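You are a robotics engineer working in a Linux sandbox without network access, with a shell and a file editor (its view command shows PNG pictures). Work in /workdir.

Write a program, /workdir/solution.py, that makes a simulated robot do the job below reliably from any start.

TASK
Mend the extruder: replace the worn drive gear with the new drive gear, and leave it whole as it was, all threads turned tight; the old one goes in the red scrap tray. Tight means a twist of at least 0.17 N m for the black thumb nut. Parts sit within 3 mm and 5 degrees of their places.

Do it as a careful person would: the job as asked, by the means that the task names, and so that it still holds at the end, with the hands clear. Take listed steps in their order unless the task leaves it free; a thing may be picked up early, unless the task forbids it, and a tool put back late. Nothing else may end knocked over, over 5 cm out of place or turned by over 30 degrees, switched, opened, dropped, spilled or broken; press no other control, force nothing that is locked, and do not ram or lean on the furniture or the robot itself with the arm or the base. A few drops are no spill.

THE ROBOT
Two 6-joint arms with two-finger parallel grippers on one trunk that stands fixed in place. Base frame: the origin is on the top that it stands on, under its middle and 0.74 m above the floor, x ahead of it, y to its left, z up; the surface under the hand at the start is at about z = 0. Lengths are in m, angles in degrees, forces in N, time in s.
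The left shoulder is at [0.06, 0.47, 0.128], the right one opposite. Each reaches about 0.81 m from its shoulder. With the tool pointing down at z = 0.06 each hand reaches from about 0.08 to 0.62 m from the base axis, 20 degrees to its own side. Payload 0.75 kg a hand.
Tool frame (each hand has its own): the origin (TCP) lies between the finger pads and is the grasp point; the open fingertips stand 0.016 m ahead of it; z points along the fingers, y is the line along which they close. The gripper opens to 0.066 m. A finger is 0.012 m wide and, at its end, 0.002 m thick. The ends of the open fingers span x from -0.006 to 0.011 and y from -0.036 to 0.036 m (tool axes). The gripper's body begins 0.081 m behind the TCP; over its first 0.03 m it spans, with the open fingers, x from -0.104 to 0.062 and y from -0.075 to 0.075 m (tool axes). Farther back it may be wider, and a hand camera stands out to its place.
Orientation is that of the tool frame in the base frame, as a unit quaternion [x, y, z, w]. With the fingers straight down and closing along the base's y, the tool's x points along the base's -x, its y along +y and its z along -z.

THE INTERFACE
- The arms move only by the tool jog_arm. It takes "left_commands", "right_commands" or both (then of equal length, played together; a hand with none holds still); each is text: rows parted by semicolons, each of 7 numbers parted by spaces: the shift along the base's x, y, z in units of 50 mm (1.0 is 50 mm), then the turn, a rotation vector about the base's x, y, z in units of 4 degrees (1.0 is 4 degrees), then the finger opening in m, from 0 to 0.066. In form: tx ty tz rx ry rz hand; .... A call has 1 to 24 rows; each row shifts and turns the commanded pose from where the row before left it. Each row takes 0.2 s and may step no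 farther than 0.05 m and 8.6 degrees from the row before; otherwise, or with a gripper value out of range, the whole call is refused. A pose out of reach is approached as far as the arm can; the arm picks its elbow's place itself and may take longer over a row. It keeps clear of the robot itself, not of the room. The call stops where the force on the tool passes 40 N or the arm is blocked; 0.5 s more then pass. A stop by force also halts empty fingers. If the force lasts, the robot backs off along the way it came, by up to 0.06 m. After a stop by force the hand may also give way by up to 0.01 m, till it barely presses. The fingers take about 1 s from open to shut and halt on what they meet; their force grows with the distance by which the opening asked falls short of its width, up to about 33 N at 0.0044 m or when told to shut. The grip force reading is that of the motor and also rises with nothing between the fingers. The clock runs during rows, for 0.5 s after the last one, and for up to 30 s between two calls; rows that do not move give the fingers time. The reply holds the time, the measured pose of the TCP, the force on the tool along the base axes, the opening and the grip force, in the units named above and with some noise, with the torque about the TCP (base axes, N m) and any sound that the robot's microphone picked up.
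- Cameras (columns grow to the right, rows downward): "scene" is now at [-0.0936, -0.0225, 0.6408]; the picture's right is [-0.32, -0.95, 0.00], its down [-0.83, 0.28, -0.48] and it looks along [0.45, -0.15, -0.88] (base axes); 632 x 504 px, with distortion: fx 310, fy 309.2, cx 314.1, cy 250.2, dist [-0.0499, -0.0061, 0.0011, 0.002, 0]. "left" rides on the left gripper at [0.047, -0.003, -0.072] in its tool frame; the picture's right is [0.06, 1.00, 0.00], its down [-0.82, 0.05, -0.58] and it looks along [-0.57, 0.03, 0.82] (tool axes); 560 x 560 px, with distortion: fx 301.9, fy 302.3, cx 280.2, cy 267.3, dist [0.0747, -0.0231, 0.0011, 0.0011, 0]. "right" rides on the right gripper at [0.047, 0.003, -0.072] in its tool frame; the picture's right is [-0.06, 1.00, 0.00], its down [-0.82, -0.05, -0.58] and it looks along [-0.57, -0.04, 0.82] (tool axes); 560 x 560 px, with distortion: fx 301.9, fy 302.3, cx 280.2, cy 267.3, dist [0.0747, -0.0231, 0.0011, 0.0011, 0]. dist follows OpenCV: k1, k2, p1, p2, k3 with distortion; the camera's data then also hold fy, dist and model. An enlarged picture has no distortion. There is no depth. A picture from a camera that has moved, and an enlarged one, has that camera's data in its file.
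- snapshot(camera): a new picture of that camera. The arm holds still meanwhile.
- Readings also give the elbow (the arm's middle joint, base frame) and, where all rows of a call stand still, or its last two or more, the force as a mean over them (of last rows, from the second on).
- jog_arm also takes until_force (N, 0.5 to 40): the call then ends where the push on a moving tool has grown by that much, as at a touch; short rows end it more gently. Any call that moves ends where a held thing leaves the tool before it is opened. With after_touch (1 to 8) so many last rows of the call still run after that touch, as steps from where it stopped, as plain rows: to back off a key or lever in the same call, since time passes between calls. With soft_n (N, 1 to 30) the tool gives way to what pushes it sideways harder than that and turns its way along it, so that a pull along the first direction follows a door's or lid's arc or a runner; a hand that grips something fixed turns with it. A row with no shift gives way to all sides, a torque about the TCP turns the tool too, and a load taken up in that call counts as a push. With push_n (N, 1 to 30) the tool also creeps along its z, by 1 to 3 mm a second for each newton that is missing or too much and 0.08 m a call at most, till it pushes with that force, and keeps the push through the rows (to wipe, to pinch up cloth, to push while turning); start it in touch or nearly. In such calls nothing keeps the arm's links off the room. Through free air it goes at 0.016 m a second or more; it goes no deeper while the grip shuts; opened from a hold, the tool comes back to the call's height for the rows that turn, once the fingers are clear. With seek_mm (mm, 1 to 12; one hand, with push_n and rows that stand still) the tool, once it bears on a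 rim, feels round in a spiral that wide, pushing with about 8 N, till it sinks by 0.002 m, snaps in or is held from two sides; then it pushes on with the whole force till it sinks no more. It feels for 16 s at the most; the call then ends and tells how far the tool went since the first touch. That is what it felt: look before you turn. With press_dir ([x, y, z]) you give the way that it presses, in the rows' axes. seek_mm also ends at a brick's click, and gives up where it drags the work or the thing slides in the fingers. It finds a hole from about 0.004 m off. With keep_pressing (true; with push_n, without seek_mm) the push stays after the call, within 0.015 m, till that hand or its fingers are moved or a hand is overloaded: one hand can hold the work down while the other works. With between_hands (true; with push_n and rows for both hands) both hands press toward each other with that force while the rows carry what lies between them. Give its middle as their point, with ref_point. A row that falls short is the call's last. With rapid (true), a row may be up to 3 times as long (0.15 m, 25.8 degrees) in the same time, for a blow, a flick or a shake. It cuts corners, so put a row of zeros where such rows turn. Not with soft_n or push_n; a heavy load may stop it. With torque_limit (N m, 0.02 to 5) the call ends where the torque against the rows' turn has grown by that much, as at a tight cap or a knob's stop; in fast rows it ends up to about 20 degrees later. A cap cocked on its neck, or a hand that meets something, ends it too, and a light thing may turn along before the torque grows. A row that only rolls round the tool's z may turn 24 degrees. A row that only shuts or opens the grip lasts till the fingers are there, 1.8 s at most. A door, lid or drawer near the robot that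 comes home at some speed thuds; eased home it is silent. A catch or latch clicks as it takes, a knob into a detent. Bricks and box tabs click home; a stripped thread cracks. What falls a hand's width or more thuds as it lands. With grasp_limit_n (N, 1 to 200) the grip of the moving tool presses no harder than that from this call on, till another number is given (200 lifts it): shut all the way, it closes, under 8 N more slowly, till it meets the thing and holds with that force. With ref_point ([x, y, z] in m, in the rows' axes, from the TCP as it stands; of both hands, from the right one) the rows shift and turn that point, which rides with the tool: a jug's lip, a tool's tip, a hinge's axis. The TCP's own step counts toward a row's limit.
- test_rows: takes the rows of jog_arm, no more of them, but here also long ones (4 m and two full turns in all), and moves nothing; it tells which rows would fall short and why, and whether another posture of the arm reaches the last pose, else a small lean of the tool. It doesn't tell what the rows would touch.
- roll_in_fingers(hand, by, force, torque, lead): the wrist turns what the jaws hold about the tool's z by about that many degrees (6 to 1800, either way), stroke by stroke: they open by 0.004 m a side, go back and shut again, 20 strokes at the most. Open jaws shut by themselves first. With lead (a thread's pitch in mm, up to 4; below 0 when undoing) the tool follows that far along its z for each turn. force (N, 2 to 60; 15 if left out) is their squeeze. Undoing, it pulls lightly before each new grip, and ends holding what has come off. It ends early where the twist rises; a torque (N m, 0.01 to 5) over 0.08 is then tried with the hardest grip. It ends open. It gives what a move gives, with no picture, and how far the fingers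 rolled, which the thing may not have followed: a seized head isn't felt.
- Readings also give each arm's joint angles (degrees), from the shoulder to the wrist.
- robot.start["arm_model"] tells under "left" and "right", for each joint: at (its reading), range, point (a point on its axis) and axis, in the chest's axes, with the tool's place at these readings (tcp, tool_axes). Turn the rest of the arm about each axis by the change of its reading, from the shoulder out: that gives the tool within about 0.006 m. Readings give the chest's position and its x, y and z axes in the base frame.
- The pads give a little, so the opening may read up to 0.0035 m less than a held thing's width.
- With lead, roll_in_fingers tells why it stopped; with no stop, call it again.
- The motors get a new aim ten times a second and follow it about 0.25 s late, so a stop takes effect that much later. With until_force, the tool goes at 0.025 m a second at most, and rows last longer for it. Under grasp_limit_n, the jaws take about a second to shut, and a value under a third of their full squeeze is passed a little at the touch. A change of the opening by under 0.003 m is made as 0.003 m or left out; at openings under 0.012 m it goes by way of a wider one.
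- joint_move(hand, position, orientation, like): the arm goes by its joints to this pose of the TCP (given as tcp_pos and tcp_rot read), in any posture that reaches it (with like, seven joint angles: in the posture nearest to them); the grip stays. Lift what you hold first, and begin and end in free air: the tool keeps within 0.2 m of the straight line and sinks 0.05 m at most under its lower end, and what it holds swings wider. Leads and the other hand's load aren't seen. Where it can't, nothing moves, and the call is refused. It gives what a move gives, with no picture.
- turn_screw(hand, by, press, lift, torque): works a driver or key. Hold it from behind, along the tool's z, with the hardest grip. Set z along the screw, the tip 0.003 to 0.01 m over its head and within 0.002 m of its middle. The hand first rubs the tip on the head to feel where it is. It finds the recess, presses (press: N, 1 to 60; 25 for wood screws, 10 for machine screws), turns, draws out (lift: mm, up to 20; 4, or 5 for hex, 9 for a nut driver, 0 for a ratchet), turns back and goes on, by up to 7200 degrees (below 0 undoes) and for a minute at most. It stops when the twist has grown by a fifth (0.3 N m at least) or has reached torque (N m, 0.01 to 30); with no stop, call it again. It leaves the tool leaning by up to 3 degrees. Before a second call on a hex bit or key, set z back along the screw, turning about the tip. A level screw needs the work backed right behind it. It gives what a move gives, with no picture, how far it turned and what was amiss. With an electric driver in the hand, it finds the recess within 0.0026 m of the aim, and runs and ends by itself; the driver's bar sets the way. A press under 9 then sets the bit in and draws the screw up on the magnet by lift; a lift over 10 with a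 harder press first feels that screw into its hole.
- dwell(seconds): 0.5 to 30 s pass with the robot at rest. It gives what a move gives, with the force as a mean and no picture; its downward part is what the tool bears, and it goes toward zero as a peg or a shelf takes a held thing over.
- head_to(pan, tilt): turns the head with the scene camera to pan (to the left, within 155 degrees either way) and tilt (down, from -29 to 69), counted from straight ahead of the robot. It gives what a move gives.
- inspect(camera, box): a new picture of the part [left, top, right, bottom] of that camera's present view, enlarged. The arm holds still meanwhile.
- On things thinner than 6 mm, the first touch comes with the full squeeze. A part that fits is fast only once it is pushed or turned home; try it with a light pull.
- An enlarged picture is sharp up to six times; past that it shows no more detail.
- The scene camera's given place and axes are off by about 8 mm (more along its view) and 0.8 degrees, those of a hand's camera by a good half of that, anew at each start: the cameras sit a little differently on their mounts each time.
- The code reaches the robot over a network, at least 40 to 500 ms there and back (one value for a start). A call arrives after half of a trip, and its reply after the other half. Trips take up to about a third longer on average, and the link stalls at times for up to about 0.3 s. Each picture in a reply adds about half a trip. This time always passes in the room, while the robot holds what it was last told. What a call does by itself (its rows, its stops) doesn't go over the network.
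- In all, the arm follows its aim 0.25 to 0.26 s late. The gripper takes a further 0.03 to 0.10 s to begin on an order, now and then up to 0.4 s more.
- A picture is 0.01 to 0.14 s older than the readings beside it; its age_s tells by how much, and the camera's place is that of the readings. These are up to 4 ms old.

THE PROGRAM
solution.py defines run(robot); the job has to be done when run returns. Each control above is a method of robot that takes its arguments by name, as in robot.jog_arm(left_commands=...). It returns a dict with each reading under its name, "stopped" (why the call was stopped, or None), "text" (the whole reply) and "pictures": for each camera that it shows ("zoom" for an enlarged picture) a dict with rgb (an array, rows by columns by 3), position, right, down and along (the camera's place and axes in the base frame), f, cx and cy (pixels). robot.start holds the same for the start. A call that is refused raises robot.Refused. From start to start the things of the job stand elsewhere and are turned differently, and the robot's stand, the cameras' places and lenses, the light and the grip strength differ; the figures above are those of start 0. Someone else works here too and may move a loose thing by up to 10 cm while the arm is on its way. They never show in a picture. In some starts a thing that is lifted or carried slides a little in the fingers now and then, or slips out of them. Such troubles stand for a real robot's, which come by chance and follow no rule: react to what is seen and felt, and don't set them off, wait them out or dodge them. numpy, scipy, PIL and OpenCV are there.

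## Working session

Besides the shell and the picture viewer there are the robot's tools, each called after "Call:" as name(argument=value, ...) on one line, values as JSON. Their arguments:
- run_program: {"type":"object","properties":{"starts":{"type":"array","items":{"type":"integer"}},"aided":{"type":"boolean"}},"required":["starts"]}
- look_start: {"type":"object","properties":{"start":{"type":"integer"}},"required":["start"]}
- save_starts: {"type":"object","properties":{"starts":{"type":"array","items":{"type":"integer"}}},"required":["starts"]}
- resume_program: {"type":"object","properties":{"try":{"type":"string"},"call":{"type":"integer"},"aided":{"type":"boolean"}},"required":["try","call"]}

Start 0 reads:
t: 0.0
left_tcp_pos: [0.3101, 0.1716, 0.2725]
left_tcp_rot: [0.001, 1.0, 0.004, -0.003]
left_wrist_force: [1.1, -0.6, 1.0]
left_wrist_torque: [0.0, 0.0, -0.01]
left_opening: 0.066
left_grasp_force: 0.1
left_joint angles: [50.0, 7.2, 0.0, 72.4, 0.0, 101.0, 49.9]
left_elbow: [0.1221, 0.3959, 0.4179]
right_tcp_pos: [0.3279, -0.1347, 0.2619]
right_tcp_rot: [-0.001, 1.0, -0.004, -0.004]
right_wrist_force: [-0.4, -0.4, -0.3]
right_wrist_torque: [-0.04, 0.0, -0.02]
right_opening: 0.066
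right_grasp_force: 0.2
right_joint angles: [51.4, 15.5, 0.0, 62.9, 0.0, 102.3, 51.3]
right_elbow: [0.146, -0.3629, 0.4011]
chest position: [-0.0001, -0.0003, 0.1279]
chest axes: [[1.0, 0.0, 0.0], [0.0, 1.0, 0.0], [0.0, 0.0, 1.0]]
head pan, tilt: [-18.7, 61.4]
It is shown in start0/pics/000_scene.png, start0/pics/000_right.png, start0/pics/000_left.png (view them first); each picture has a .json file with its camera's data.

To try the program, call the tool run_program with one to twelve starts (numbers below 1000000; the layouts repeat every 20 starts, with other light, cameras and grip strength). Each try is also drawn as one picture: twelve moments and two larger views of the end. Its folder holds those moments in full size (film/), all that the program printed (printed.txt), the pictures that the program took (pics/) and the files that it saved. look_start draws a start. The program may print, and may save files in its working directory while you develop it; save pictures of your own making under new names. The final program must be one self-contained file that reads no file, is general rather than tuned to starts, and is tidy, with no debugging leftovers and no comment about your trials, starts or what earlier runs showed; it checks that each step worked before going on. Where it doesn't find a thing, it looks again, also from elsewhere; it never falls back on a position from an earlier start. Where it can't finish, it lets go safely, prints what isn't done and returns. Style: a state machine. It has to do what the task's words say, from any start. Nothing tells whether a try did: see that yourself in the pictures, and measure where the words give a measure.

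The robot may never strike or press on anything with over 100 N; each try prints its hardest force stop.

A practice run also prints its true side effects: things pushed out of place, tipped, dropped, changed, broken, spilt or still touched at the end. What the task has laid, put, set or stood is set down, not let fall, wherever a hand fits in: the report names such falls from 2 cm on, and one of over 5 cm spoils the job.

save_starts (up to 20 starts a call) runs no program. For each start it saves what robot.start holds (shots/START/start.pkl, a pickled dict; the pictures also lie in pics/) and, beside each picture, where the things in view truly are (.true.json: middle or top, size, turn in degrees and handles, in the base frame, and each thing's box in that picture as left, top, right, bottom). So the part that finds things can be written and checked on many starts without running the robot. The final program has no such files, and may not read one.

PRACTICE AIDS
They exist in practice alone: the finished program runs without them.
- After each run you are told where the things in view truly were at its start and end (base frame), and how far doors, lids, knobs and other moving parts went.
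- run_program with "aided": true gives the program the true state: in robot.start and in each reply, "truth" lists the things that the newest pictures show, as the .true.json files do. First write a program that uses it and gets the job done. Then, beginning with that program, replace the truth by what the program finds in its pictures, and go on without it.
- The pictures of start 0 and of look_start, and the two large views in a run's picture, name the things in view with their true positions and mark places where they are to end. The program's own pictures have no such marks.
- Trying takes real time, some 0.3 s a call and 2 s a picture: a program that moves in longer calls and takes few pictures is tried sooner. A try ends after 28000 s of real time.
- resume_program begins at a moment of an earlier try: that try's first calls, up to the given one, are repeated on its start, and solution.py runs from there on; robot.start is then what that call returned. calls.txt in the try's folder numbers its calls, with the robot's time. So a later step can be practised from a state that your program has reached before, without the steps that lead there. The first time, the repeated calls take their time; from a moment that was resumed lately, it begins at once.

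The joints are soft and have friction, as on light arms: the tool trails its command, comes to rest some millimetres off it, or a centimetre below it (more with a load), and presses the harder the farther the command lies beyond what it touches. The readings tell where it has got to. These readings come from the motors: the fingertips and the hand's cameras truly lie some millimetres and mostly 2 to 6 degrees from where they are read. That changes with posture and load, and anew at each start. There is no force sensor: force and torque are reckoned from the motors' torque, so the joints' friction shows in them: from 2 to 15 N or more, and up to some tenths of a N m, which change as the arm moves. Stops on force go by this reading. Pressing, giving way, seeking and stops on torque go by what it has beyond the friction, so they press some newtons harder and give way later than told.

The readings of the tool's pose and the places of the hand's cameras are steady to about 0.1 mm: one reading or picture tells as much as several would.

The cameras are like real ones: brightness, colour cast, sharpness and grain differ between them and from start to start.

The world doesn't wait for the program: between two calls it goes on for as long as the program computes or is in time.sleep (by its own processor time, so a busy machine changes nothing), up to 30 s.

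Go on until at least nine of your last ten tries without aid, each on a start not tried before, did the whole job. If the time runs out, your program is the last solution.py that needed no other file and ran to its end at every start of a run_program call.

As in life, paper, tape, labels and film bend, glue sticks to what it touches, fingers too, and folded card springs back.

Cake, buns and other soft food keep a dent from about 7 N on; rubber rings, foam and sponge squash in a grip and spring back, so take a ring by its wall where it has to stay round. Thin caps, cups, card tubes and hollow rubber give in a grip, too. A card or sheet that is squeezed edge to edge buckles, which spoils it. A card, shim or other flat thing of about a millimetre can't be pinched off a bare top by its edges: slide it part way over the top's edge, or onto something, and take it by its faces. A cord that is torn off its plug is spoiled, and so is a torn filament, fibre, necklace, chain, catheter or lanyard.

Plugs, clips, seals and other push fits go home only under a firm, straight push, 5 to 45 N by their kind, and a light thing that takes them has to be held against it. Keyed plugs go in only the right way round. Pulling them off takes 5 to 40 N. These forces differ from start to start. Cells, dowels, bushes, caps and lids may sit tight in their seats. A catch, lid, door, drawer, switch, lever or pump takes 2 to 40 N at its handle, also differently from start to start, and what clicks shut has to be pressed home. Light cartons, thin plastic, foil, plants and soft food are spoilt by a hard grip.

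```bash
cd /workdir; ls -laR . | head -50; cat start0/pics/*.json; nproc; free -g; python3 -c "import cv2, numpy, scipy; print(cv2.__version__, numpy.__version__, scipy.__version__)"
```

```text
.:
total 16
drwxr-xr-x  4 agent agent 4096 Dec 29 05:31 .
drwxr-xr-x 22 root  root  4096 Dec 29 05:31 ..
drwxr-xr-x  2 agent agent 4096 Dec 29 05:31 pics
drwxr-xr-x  3 agent agent 4096 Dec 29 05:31 start0

./pics:
total 8
drwxr-xr-x 2 agent agent 4096 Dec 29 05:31 .
drwxr-xr-x 4 agent agent 4096 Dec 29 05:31 ..

./start0:
total 12
drwxr-xr-x 3 agent agent 4096 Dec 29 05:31 .
drwxr-xr-x 4 agent agent 4096 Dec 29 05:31 ..
drwxr-xr-x 2 agent agent 4096 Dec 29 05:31 pics

./start0/pics:
total 1292
drwxr-xr-x 2 agent agent   4096 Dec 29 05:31 .
drwxr-xr-x 3 agent agent   4096 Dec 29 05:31 ..
-rw-r--r-- 1 agent agent    274 Jan  1  1970 000_left.json
-rw-r--r-- 1 agent agent 363282 Jan  1  1970 000_left.png
-rw-r--r-- 1 agent agent    276 Jan  1  1970 000_right.json
-rw-r--r-- 1 agent agent 427463 Jan  1  1970 000_right.png
-rw-r--r-- 1 agent agent    277 Jan  1  1970 000_scene.json
-rw-r--r-- 1 agent agent 504389 Jan  1  1970 000_scene.png
{"position": [0.2638, 0.1684, 0.3439], "right": [-0.0581, 0.9983, 0.0072], "down": [0.821, 0.0436, 0.5694], "along": [0.5681, 0.039, -0.8221], "f": 301.9, "cx": 280.2, "cy": 267.3, "fy": 302.3, "dist": [0.0747, -0.0231, 0.0011, 0.0011, 0], "model": "radial", "age_s": 0.109}{"position": [0.2803, -0.132, 0.334], "right": [0.0594, 0.9981, -0.0116], "down": [0.821, -0.0423, 0.5693], "along": [0.5678, -0.0433, -0.8221], "f": 301.9, "cx": 280.2, "cy": 267.3, "fy": 302.3, "dist": [0.0747, -0.0231, 0.0011, 0.0011, 0], "model": "radial", "age_s": 0.136}{"position": [-0.0936, -0.0225, 0.6408], "right": [-0.321, -0.9471, 0.0], "down": [-0.8314, 0.2818, -0.479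], "along": [0.4536, -0.1537, -0.8778], "f": 310.0, "cx": 314.1, "cy": 250.2, "fy": 309.2, "dist": [-0.0499, -0.0061, 0.0011, 0.002, 0], "model": "radial", "age_s": 0.107}2
               total        used        free      shared  buff/cache   available
Mem:               3           0           3           0           0           3
Swap:              0           0           0
4.12.0 2.3.5 1.16.1
```

View /workdir/start0/pics/000_scene.png

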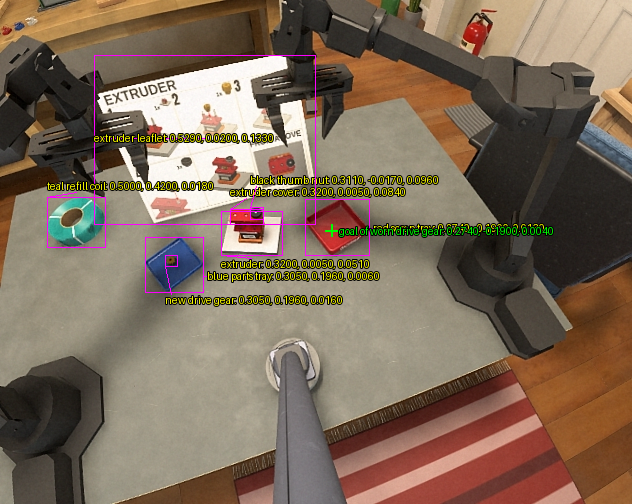

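View /workdir/start0/pics/000_right.png

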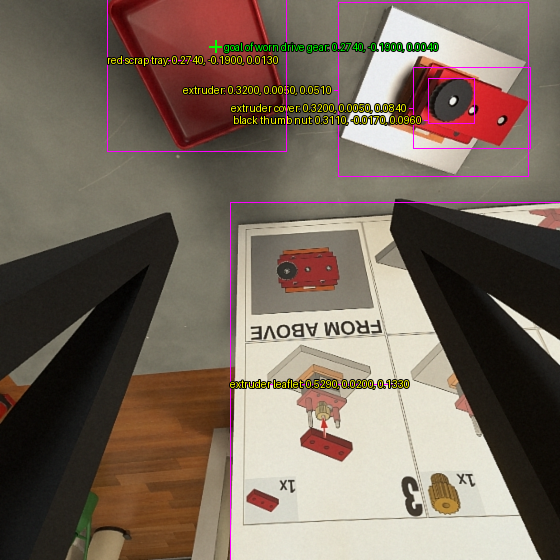

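View /workdir/start0/pics/000_left.png

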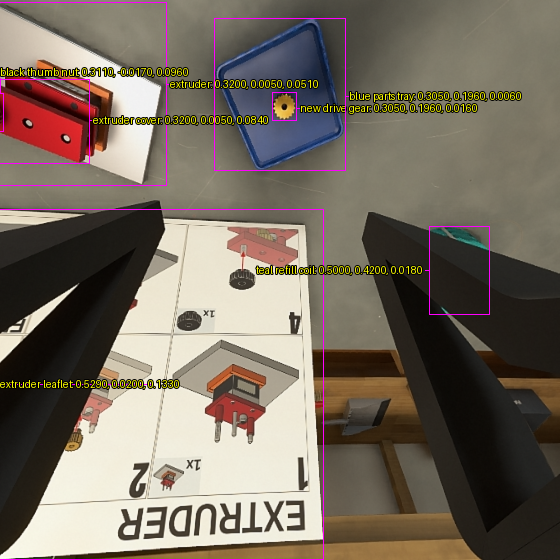

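Call:
save_starts(starts=[0,1,2,3,4,5,6,7,8,9,10,11,12,13,14,15,16,17,18,19])

```text
shots/0: start.pkl, pics/000_scene.true.json, pics/000_right.true.json, pics/000_left.true.json
shots/1: start.pkl, pics/000_scene.true.json, pics/000_right.true.json, pics/000_left.true.json
shots/2: start.pkl, pics/000_scene.true.json, pics/000_right.true.json, pics/000_left.true.json
shots/3: start.pkl, pics/000_scene.true.json, pics/000_right.true.json, pics/000_left.true.json
shots/4: start.pkl, pics/000_scene.true.json, pics/000_right.true.json, pics/000_left.true.json
shots/5: start.pkl, pics/000_scene.true.json, pics/000_right.true.json, pics/000_left.true.json
shots/6: start.pkl, pics/000_scene.true.json, pics/000_right.true.json, pics/000_left.true.json
shots/7: start.pkl, pics/000_scene.true.json, pics/000_right.true.json, pics/000_left.true.json
shots/8: start.pkl, pics/000_scene.true.json, pics/000_right.true.json, pics/000_left.true.json
shots/9: start.pkl, pics/000_scene.true.json, pics/000_right.true.json, pics/000_left.true.json
shots/10: start.pkl, pics/000_scene.true.json, pics/000_right.true.json, pics/000_left.true.json
shots/11: start.pkl, pics/000_scene.true.json, pics/000_right.true.json, pics/000_left.true.json
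shots/12: start.pkl, pics/000_scene.true.json, pics/000_right.true.json, pics/000_left.true.json
shots/13: start.pkl, pics/000_scene.true.json, pics/000_right.true.json, pics/000_left.true.json
shots/14: start.pkl, pics/000_scene.true.json, pics/000_right.true.json, pics/000_left.true.json
shots/15: start.pkl, pics/000_scene.true.json, pics/000_right.true.json, pics/000_left.true.json
shots/16: start.pkl, pics/000_scene.true.json, pics/000_right.true.json, pics/000_left.true.json
shots/17: start.pkl, pics/000_scene.true.json, pics/000_right.true.json, pics/000_left.true.json
shots/18: start.pkl, pics/000_scene.true.json, pics/000_right.true.json, pics/000_left.true.json
shots/19: start.pkl, pics/000_scene.true.json, pics/000_right.true.json, pics/000_left.true.json
```

```bash
cd /workdir; cat > solution.py <<'EOF'
import numpy as np, pickle
def run(robot):
    s = robot.start
    print({k:(v if k not in('pictures',) else list(v)) for k,v in s.items()})
    r = robot.inspect(camera="scene", box=[90,50,320,230])
    print(r['text'])
    r = robot.inspect(camera="scene", box=[205,185,300,265])
    r = robot.inspect(camera="right", box=[335,0,535,180])
    r = robot.inspect(camera="right", box=[235,220,400,350])
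    r = robot.inspect(camera="right", box=[235,330,430,525])
    r = robot.inspect(camera="left", box=[130,320,320,510])
    r = robot.inspect(camera="left", box=[160,210,320,340])
    r = robot.inspect(camera="left", box=[240,60,330,150])
    r = robot.inspect(camera="left", box=[0,20,170,190])
    print({k:v for k,v in r['pictures']['zoom'].items() if k!='rgb'}, r['pictures']['zoom']['rgb'].shape)
EOF
```

```text
(no output)
```

Call:
run_program(starts=[0], aided=true)

```text
start 0: the program ran to its end; ended at 5 s after 9 calls; force stops 0; side effects: none; picture: runs/002_start0/film.png
truly, at the start (base frame, m): extruder middle [0.32, 0.005, 0.051], turned -112.0 degrees; new drive gear middle [0.305, 0.196, 0.016], turned -65.0 degrees; extruder cover middle [0.32, 0.005, 0.084], turned -112.0 degrees; black thumb nut middle [0.311, -0.017, 0.096], turned -112.0 degrees; scrap top [0.274, -0.19, 0.004], turned -75.0 degrees; red scrap tray middle [0.274, -0.19, 0.013], turned -75.0 degrees; blue parts tray middle [0.305, 0.196, 0.006], turned -65.0 degrees; extruder leaflet middle [0.529, 0.02, 0.133], turned -91.0 degrees; teal refill coil middle [0.5, 0.42, 0.018], turned -172.0 degrees
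truly, at the end (base frame, m): extruder middle [0.32, 0.005, 0.051], turned -112.0 degrees; new drive gear middle [0.305, 0.196, 0.016], turned -65.0 degrees; extruder cover middle [0.32, 0.005, 0.084], turned -112.0 degrees; black thumb nut middle [0.311, -0.017, 0.096], turned -112.0 degrees; scrap top [0.274, -0.19, 0.004], turned -75.0 degrees; red scrap tray middle [0.274, -0.19, 0.013], turned -75.0 degrees; blue parts tray middle [0.305, 0.196, 0.006], turned -65.0 degrees; extruder leaflet middle [0.529, 0.02, 0.133], turned -91.0 degrees; teal refill coil middle [0.5, 0.42, 0.018], turned -172.0 degrees
w': -112.0, 'tilt': 0, 'foot_top_z': [0.089, 0.103]}, {'name': 'scrap', 'top': [0.274, -0.19, 0.004], 'size': [0.104, 0.104], 'yaw': -75.0}, {'name': 'red scrap tray', 'centre': [0.274, -0.19, 0.013], 'size': [0.11, 0.11, 0.025], 'yaw': -75.0, 'tilt': 0, 'foot_top_z': [0.0, 0.025]}, {'name': 'blue parts tray', 'centre': [0.305, 0.196, 0.006], 'size': [0.1, 0.1, 0.011], 'yaw': -65.0, 'tilt': 0, 'foot_top_z': [0.0, 0.011]}, {'name': 'extruder leaflet', 'centre': [0.529, 0.02, 0.133], 'size': [0.42, 0.193, 0.265], 'yaw': -91.0, 'tilt': 0, 'foot_top_z': [0.0, 0.265]}, {'name': 'teal refill coil', 'centre': [0.5, 0.42, 0.018], 'size': [0.124, 0.124, 0.036], 'yaw': -172.0, 'tilt': 0, 'foot_top_z': [0.0, 0.036]}], 'pictures': ['scene', 'right', 'left'], 'arm_model': {'left': {'at': [50.01, 7.16, 0.01, 72.45, 0.0, 101.04, 49.91], 'range': [[-175.0, 175.0], [-104.0, 70.0], [0.0, 0.0], [2.0, 178.0], [-175.0, 175.0], [-105.0, 126.0], [-175.0, 175.0]], 'point': [[0.06, 0.47, -0.048], [0.06, 0.47, 0.0], [0.06, 0.47, 0.0], [0.122, 0.3961, 0.2903], [0.2484, 0.2453, 0.3263], [0.3116, 0.17, 0.3444], [0.3109, 0.1709, 0.2396]], 'axis': [[0.0, 0.0, -1.0], [0.7662, 0.6426, 0.0],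 [0.0, 0.0, 0.0], [0.7662, 0.6426, 0.0], [-0.6321, 0.7536, -0.1803], [0.7662, 0.6426, 0.0], [0.0073, -0.0087, 0.9999]], 'slides': [False, False, False, False, False, False, False], 'tcp': [0.3102, 0.1717, 0.1446], 'tool_axes': [[-1.0, 0.001, 0.0065], [0.001, 1.0, 0.0087], [-0.0065, 0.0087, -0.9999]]}, 'right': {'at': [51.39, 15.5, 0.0, 62.91, 0.01, 102.28, 51.28], 'range': [[-175.0, 175.0], [-104.0, 70.0], [0.0, 0.0], [2.0, 178.0], [-175.0, 175.0], [-105.0, 126.0], [-175.0, 175.0]], 'point': [[0.06, -0.47, -0.048], [0.06, -0.47, 0.0], [0.06, -0.47, 0.0], [0.1458, -0.3625, 0.2732], [0.2681, -0.2094, 0.3134], [0.3292, -0.1329, 0.3335], [0.3284, -0.1338, 0.2288]], 'axis': [[0.0, 0.0, 1.0], [-0.7814, 0.624, 0.0], [0.0, 0.0, 0.0], [-0.7814, 0.624, 0.0], [0.6113, 0.7655, 0.2009], [-0.7814, 0.624, 0.0002], [-0.0076, -0.0092, -0.9999]], 'slides': [False, False, False, False, False, False, False], 'tcp': [0.3278, -0.1347, 0.1338], 'tool_axes': [[-1.0, -0.0011, 0.0068], [-0.0012, 1.0, -0.0092], [-0.0068, -0.0092, -0.9999]]}}}
2.56 times; it has an f, cx and cy of its own
{'position': array([0.2638, 0.1685, 0.3437]), 'right': array([-0.058 ,  0.9983,  0.0077]), 'down': array([0.821 , 0.0433, 0.5693]), 'along': array([ 0.568 ,  0.0393, -0.8221]), 'f': 1034.0, 'cx': 921.8, 'cy': 814.0, 'age_s': 0.107} (560, 560, 3)
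```

```bash
cd /workdir; ls -R runs/002_start0; cat runs/002_start0/printed.txt | head -c 3000; cat runs/002_start0/calls.txt; cat shots/0/pics/000_right.true.json
```

```text
runs/002_start0:
calls.txt
film
film.png
pics
printed.txt
solution.py

runs/002_start0/film:
00_0s.png
01_0s.png
02_0s.png
03_0s.png
04_0s.png
05_0s.png
06_5s.png
07_5s.png
08_5s.png
09_5s.png
10_5s.png
11_5s.png

runs/002_start0/pics:
000_left.json
000_left.png
000_right.json
000_right.png
000_scene.json
000_scene.png
001_zoom.json
001_zoom.png
002_zoom.json
002_zoom.png
003_zoom.json
003_zoom.png
004_zoom.json
004_zoom.png
005_zoom.json
005_zoom.png
006_zoom.json
006_zoom.png
007_zoom.json
007_zoom.png
008_zoom.json
008_zoom.png
009_zoom.json
009_zoom.png
{'stopped': None, 'text': 't: 0.0\nleft_tcp_pos: [0.3101, 0.1716, 0.2725]\nleft_tcp_rot: [0.001, 1.0, 0.004, -0.003]\nleft_wrist_force: [1.1, -0.6, 1.0]\nleft_wrist_torque: [0.0, 0.0, -0.01]\nleft_opening: 0.066\nleft_grasp_force: 0.1\nleft_joint angles: [50.0, 7.2, 0.0, 72.4, 0.0, 101.0, 49.9]\nleft_elbow: [0.1221, 0.3959, 0.4179]\nright_tcp_pos: [0.3279, -0.1347, 0.2619]\nright_tcp_rot: [-0.001, 1.0, -0.004, -0.004]\nright_wrist_force: [-0.4, -0.4, -0.3]\nright_wrist_torque: [-0.04, 0.0, -0.02]\nright_opening: 0.066\nright_grasp_force: 0.2\nright_joint angles: [51.4, 15.5, 0.0, 62.9, 0.0, 102.3, 51.3]\nright_elbow: [0.146, -0.3629, 0.4011]\nchest position: [-0.0001, -0.0003, 0.1279]\nchest axes: [[1.0, 0.0, 0.0], [0.0, 1.0, 0.0], [0.0, 0.0, 1.0]]\nhead pan, tilt: [-18.7, 61.4]', 't': 0.0, 'left_tcp_pos': [0.3101, 0.1716, 0.2725], 'left_tcp_rot': [0.001, 1.0, 0.004, -0.003], 'left_wrist_force': [1.1, -0.6, 1.0], 'left_wrist_torque': [0.0, 0.0, -0.01], 'left_opening': 0.066, 'left_grasp_force': 0.1, 'left_joint angles': [50.0, 7.2, 0.0, 72.4,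 0.0, 101.0, 49.9], 'left_elbow': [0.1221, 0.3959, 0.4179], 'right_tcp_pos': [0.3279, -0.1347, 0.2619], 'right_tcp_rot': [-0.001, 1.0, -0.004, -0.004], 'right_wrist_force': [-0.4, -0.4, -0.3], 'right_wrist_torque': [-0.04, 0.0, -0.02], 'right_opening': 0.066, 'right_grasp_force': 0.2, 'right_joint angles': [51.4, 15.5, 0.0, 62.9, 0.0, 102.3, 51.3], 'right_elbow': [0.146, -0.3629, 0.4011], 'chest position': [-0.0001, -0.0003, 0.1279], 'chest axes': [[1.0, 0.0, 0.0], [0.0, 1.0, 0.0], [0.0, 0.0, 1.0]], 'head pan, tilt': [-18.7, 61.4], 'truth': [{'name': 'extruder', 'centre': [0.32, 0.005, 0.051], 'size': [0.13, 0.1, 0.102], 'yaw': -112.0, 'tilt': 0, 'foot_top_z': [0.0, 0.102]}, {'name': 'new drive gear', 'centre': [0.305, 0.196, 0.016], 'size': [0.022, 0.021, 0.02], 'yaw': -65.0, 'tilt': 0, 'foot_top_z': [0.006, 0.026]}, {'name': 'extruder cover', 'centre': [0.32, 0.005, 0.084], 'size': [0.068, 0.03, 0.01], 'yaw': -112.0, 'tilt': 0, 'foot_top_z': [0.079, 0.089]}, {'name': 'black thumb nut', 'centre': [0.311, -0.017, 0.096], 'size': [0.025, 0.024, 0.014], 'yaw': -112.0, 'tilt': 0, 'foot_top_z': [0.089, 0.103]}, {'name': 'scrap', 'top': [0.274, -0.19, 0.004], 'size': [0.104, 0.104], 'yaw': -75.0}, {'name': 'red scrap tray', 'centre': [0.274, -0.19, 0.013], 'size': [0.11, 0.11, 0.025], 'yaw': -75.0, 'tilt': 0, 'foot_top_z': [0.0, 0.025]}, {'name': 'blue parts tray', 'centre': [0.305, 0.196, 0.006], 'size': [0.1, 0.1, 0.011], 'yaw': -65.0, 'tilt': 0, 'foot_top_z': [0.0, 0.011]}, {'name': 'extruder leaflet', 'centre': [0.529, 0.02, 0.133], 'size': [0.42, 0.193, 0.265], 'yaw': -91.0, 'tilt': 0, 'foot_top_z': [0.0, 0.265]}, {'name': 'teal refill coil', 'centre': [0.5, 0.42, 0.018], 'size': [0.124, 0.124, 0.036], 'yaw': -172.0, 'tilt': 0, 'foot_top_z': [0.0, 0.036]}], 'pictures': ['scene',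 'right', 'left'], 'arm_model': {'left': {'at': [50.01, 7.16, 0.01, 72.45, 0.0, 101.04, 49.91], 'range': [[-175.0, 175.0], [-104.0, 71 0.2 s inspect
2 0.8 s inspect
3 1.4 s inspect
4 1.9 s inspect
5 2.5 s inspect
6 3.0 s inspect
7 3.6 s inspect
8 4.2 s inspect
9 4.8 s inspect
{"time_s": 0.0, "things": [{"name": "extruder", "centre": [0.32, 0.005, 0.051], "size": [0.13, 0.1, 0.102], "yaw": -112.0, "tilt": 0, "foot_top_z": [0.0, 0.102], "box": [338, 2, 528, 176]}, {"name": "new drive gear", "centre": [0.305, 0.196, 0.016], "size": [0.022, 0.021, 0.02], "yaw": -65.0, "tilt": 0, "foot_top_z": [0.006, 0.026]}, {"name": "extruder cover", "centre": [0.32, 0.005, 0.084], "size": [0.068, 0.03, 0.01], "yaw": -112.0, "tilt": 0, "foot_top_z": [0.079, 0.089], "box": [413, 67, 530, 148]}, {"name": "black thumb nut", "centre": [0.311, -0.017, 0.096], "size": [0.025, 0.024, 0.014], "yaw": -112.0, "tilt": 0, "foot_top_z": [0.089, 0.103], "box": [428, 78, 474, 123]}, {"name": "scrap", "top": [0.274, -0.19, 0.004], "size": [0.104, 0.104], "yaw": -75.0}, {"name": "red scrap tray", "centre": [0.274, -0.19, 0.013], "size": [0.11, 0.11, 0.025], "yaw": -75.0, "tilt": 0, "foot_top_z": [0.0, 0.025], "box": [107, -28, 286, 151]}, {"name": "blue parts tray", "centre": [0.305, 0.196, 0.006], "size": [0.1, 0.1, 0.011], "yaw": -65.0, "tilt": 0, "foot_top_z": [0.0, 0.011]}, {"name": "extruder leaflet", "centre": [0.529, 0.02, 0.133], "size": [0.42, 0.193, 0.265], "yaw": -91.0, "tilt": 0, "foot_top_z": [0.0, 0.265], "box": [230, 202, 579, 567]}, {"name": "teal refill coil", "centre": [0.5, 0.42, 0.018], "size": [0.124, 0.124, 0.036], "yaw": -172.0, "tilt": 0, "foot_top_z": [0.0, 0.036]}]}
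```

View /workdir/runs/002_start0/film.png

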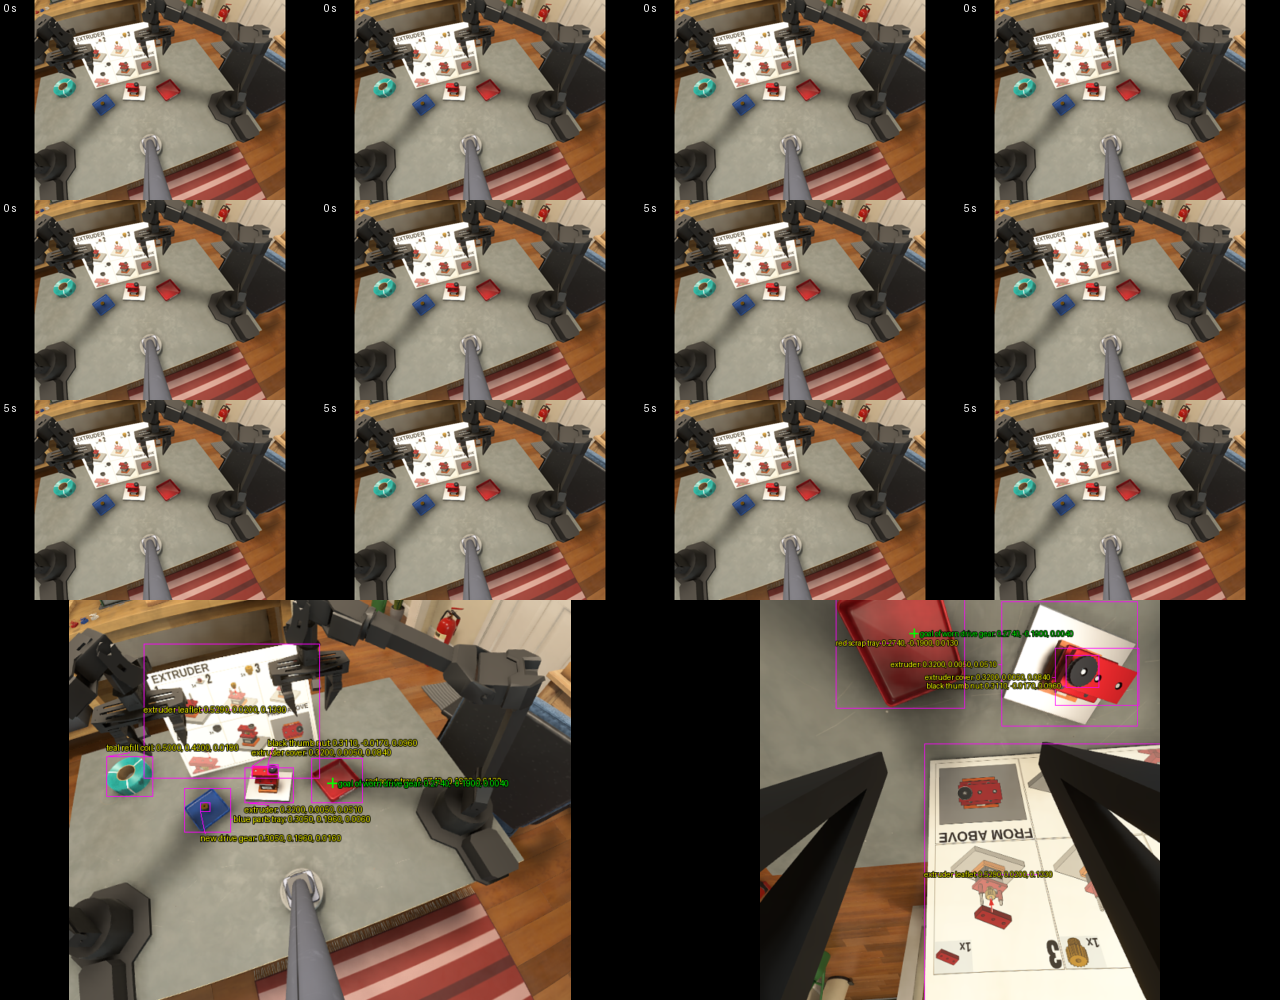

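```bash
cd /workdir; mkdir -p tmp; cat > mont.py <<'EOF'
import sys, cv2, numpy as np
def mont(files, out, cols=3, size=520, rot=()):
    ims=[]
    for i,f in enumerate(files):
        im=cv2.imread(f) if isinstance(f,str) else f
        if i in rot: im=im[::-1,::-1].copy()
        s=size/max(im.shape[:2])
        im=cv2.resize(im,None,fx=s,fy=s,interpolation=cv2.INTER_AREA if s<1 else cv2.INTER_CUBIC)
        c=np.zeros((size,size,3),np.uint8); c[:im.shape[0],:im.shape[1]]=im[:size,:size]
        if isinstance(f,str): cv2.putText(c,'/'.join(f.split('/')[-3::2])[:-4],(3,14),0,0.45,(0,255,255),1)
        ims.append(c)
    while len(ims)%cols: ims.append(np.zeros((size,size,3),np.uint8))
    cv2.imwrite(out,np.vstack([np.hstack(ims[i:i+cols]) for i in range(0,len(ims),cols)]))
if __name__=='__main__':
    mont(sys.argv[4:],sys.argv[1],int(sys.argv[2]),int(sys.argv[3]))
EOF
python3 -c "
from mont import *
mont(['runs/002_start0/pics/%03d_zoom.png'%i for i in range(1,10)],'tmp/a.png',3,520,rot=(2,3,4,5,6,7,8))"
```

```text
(no output)
```

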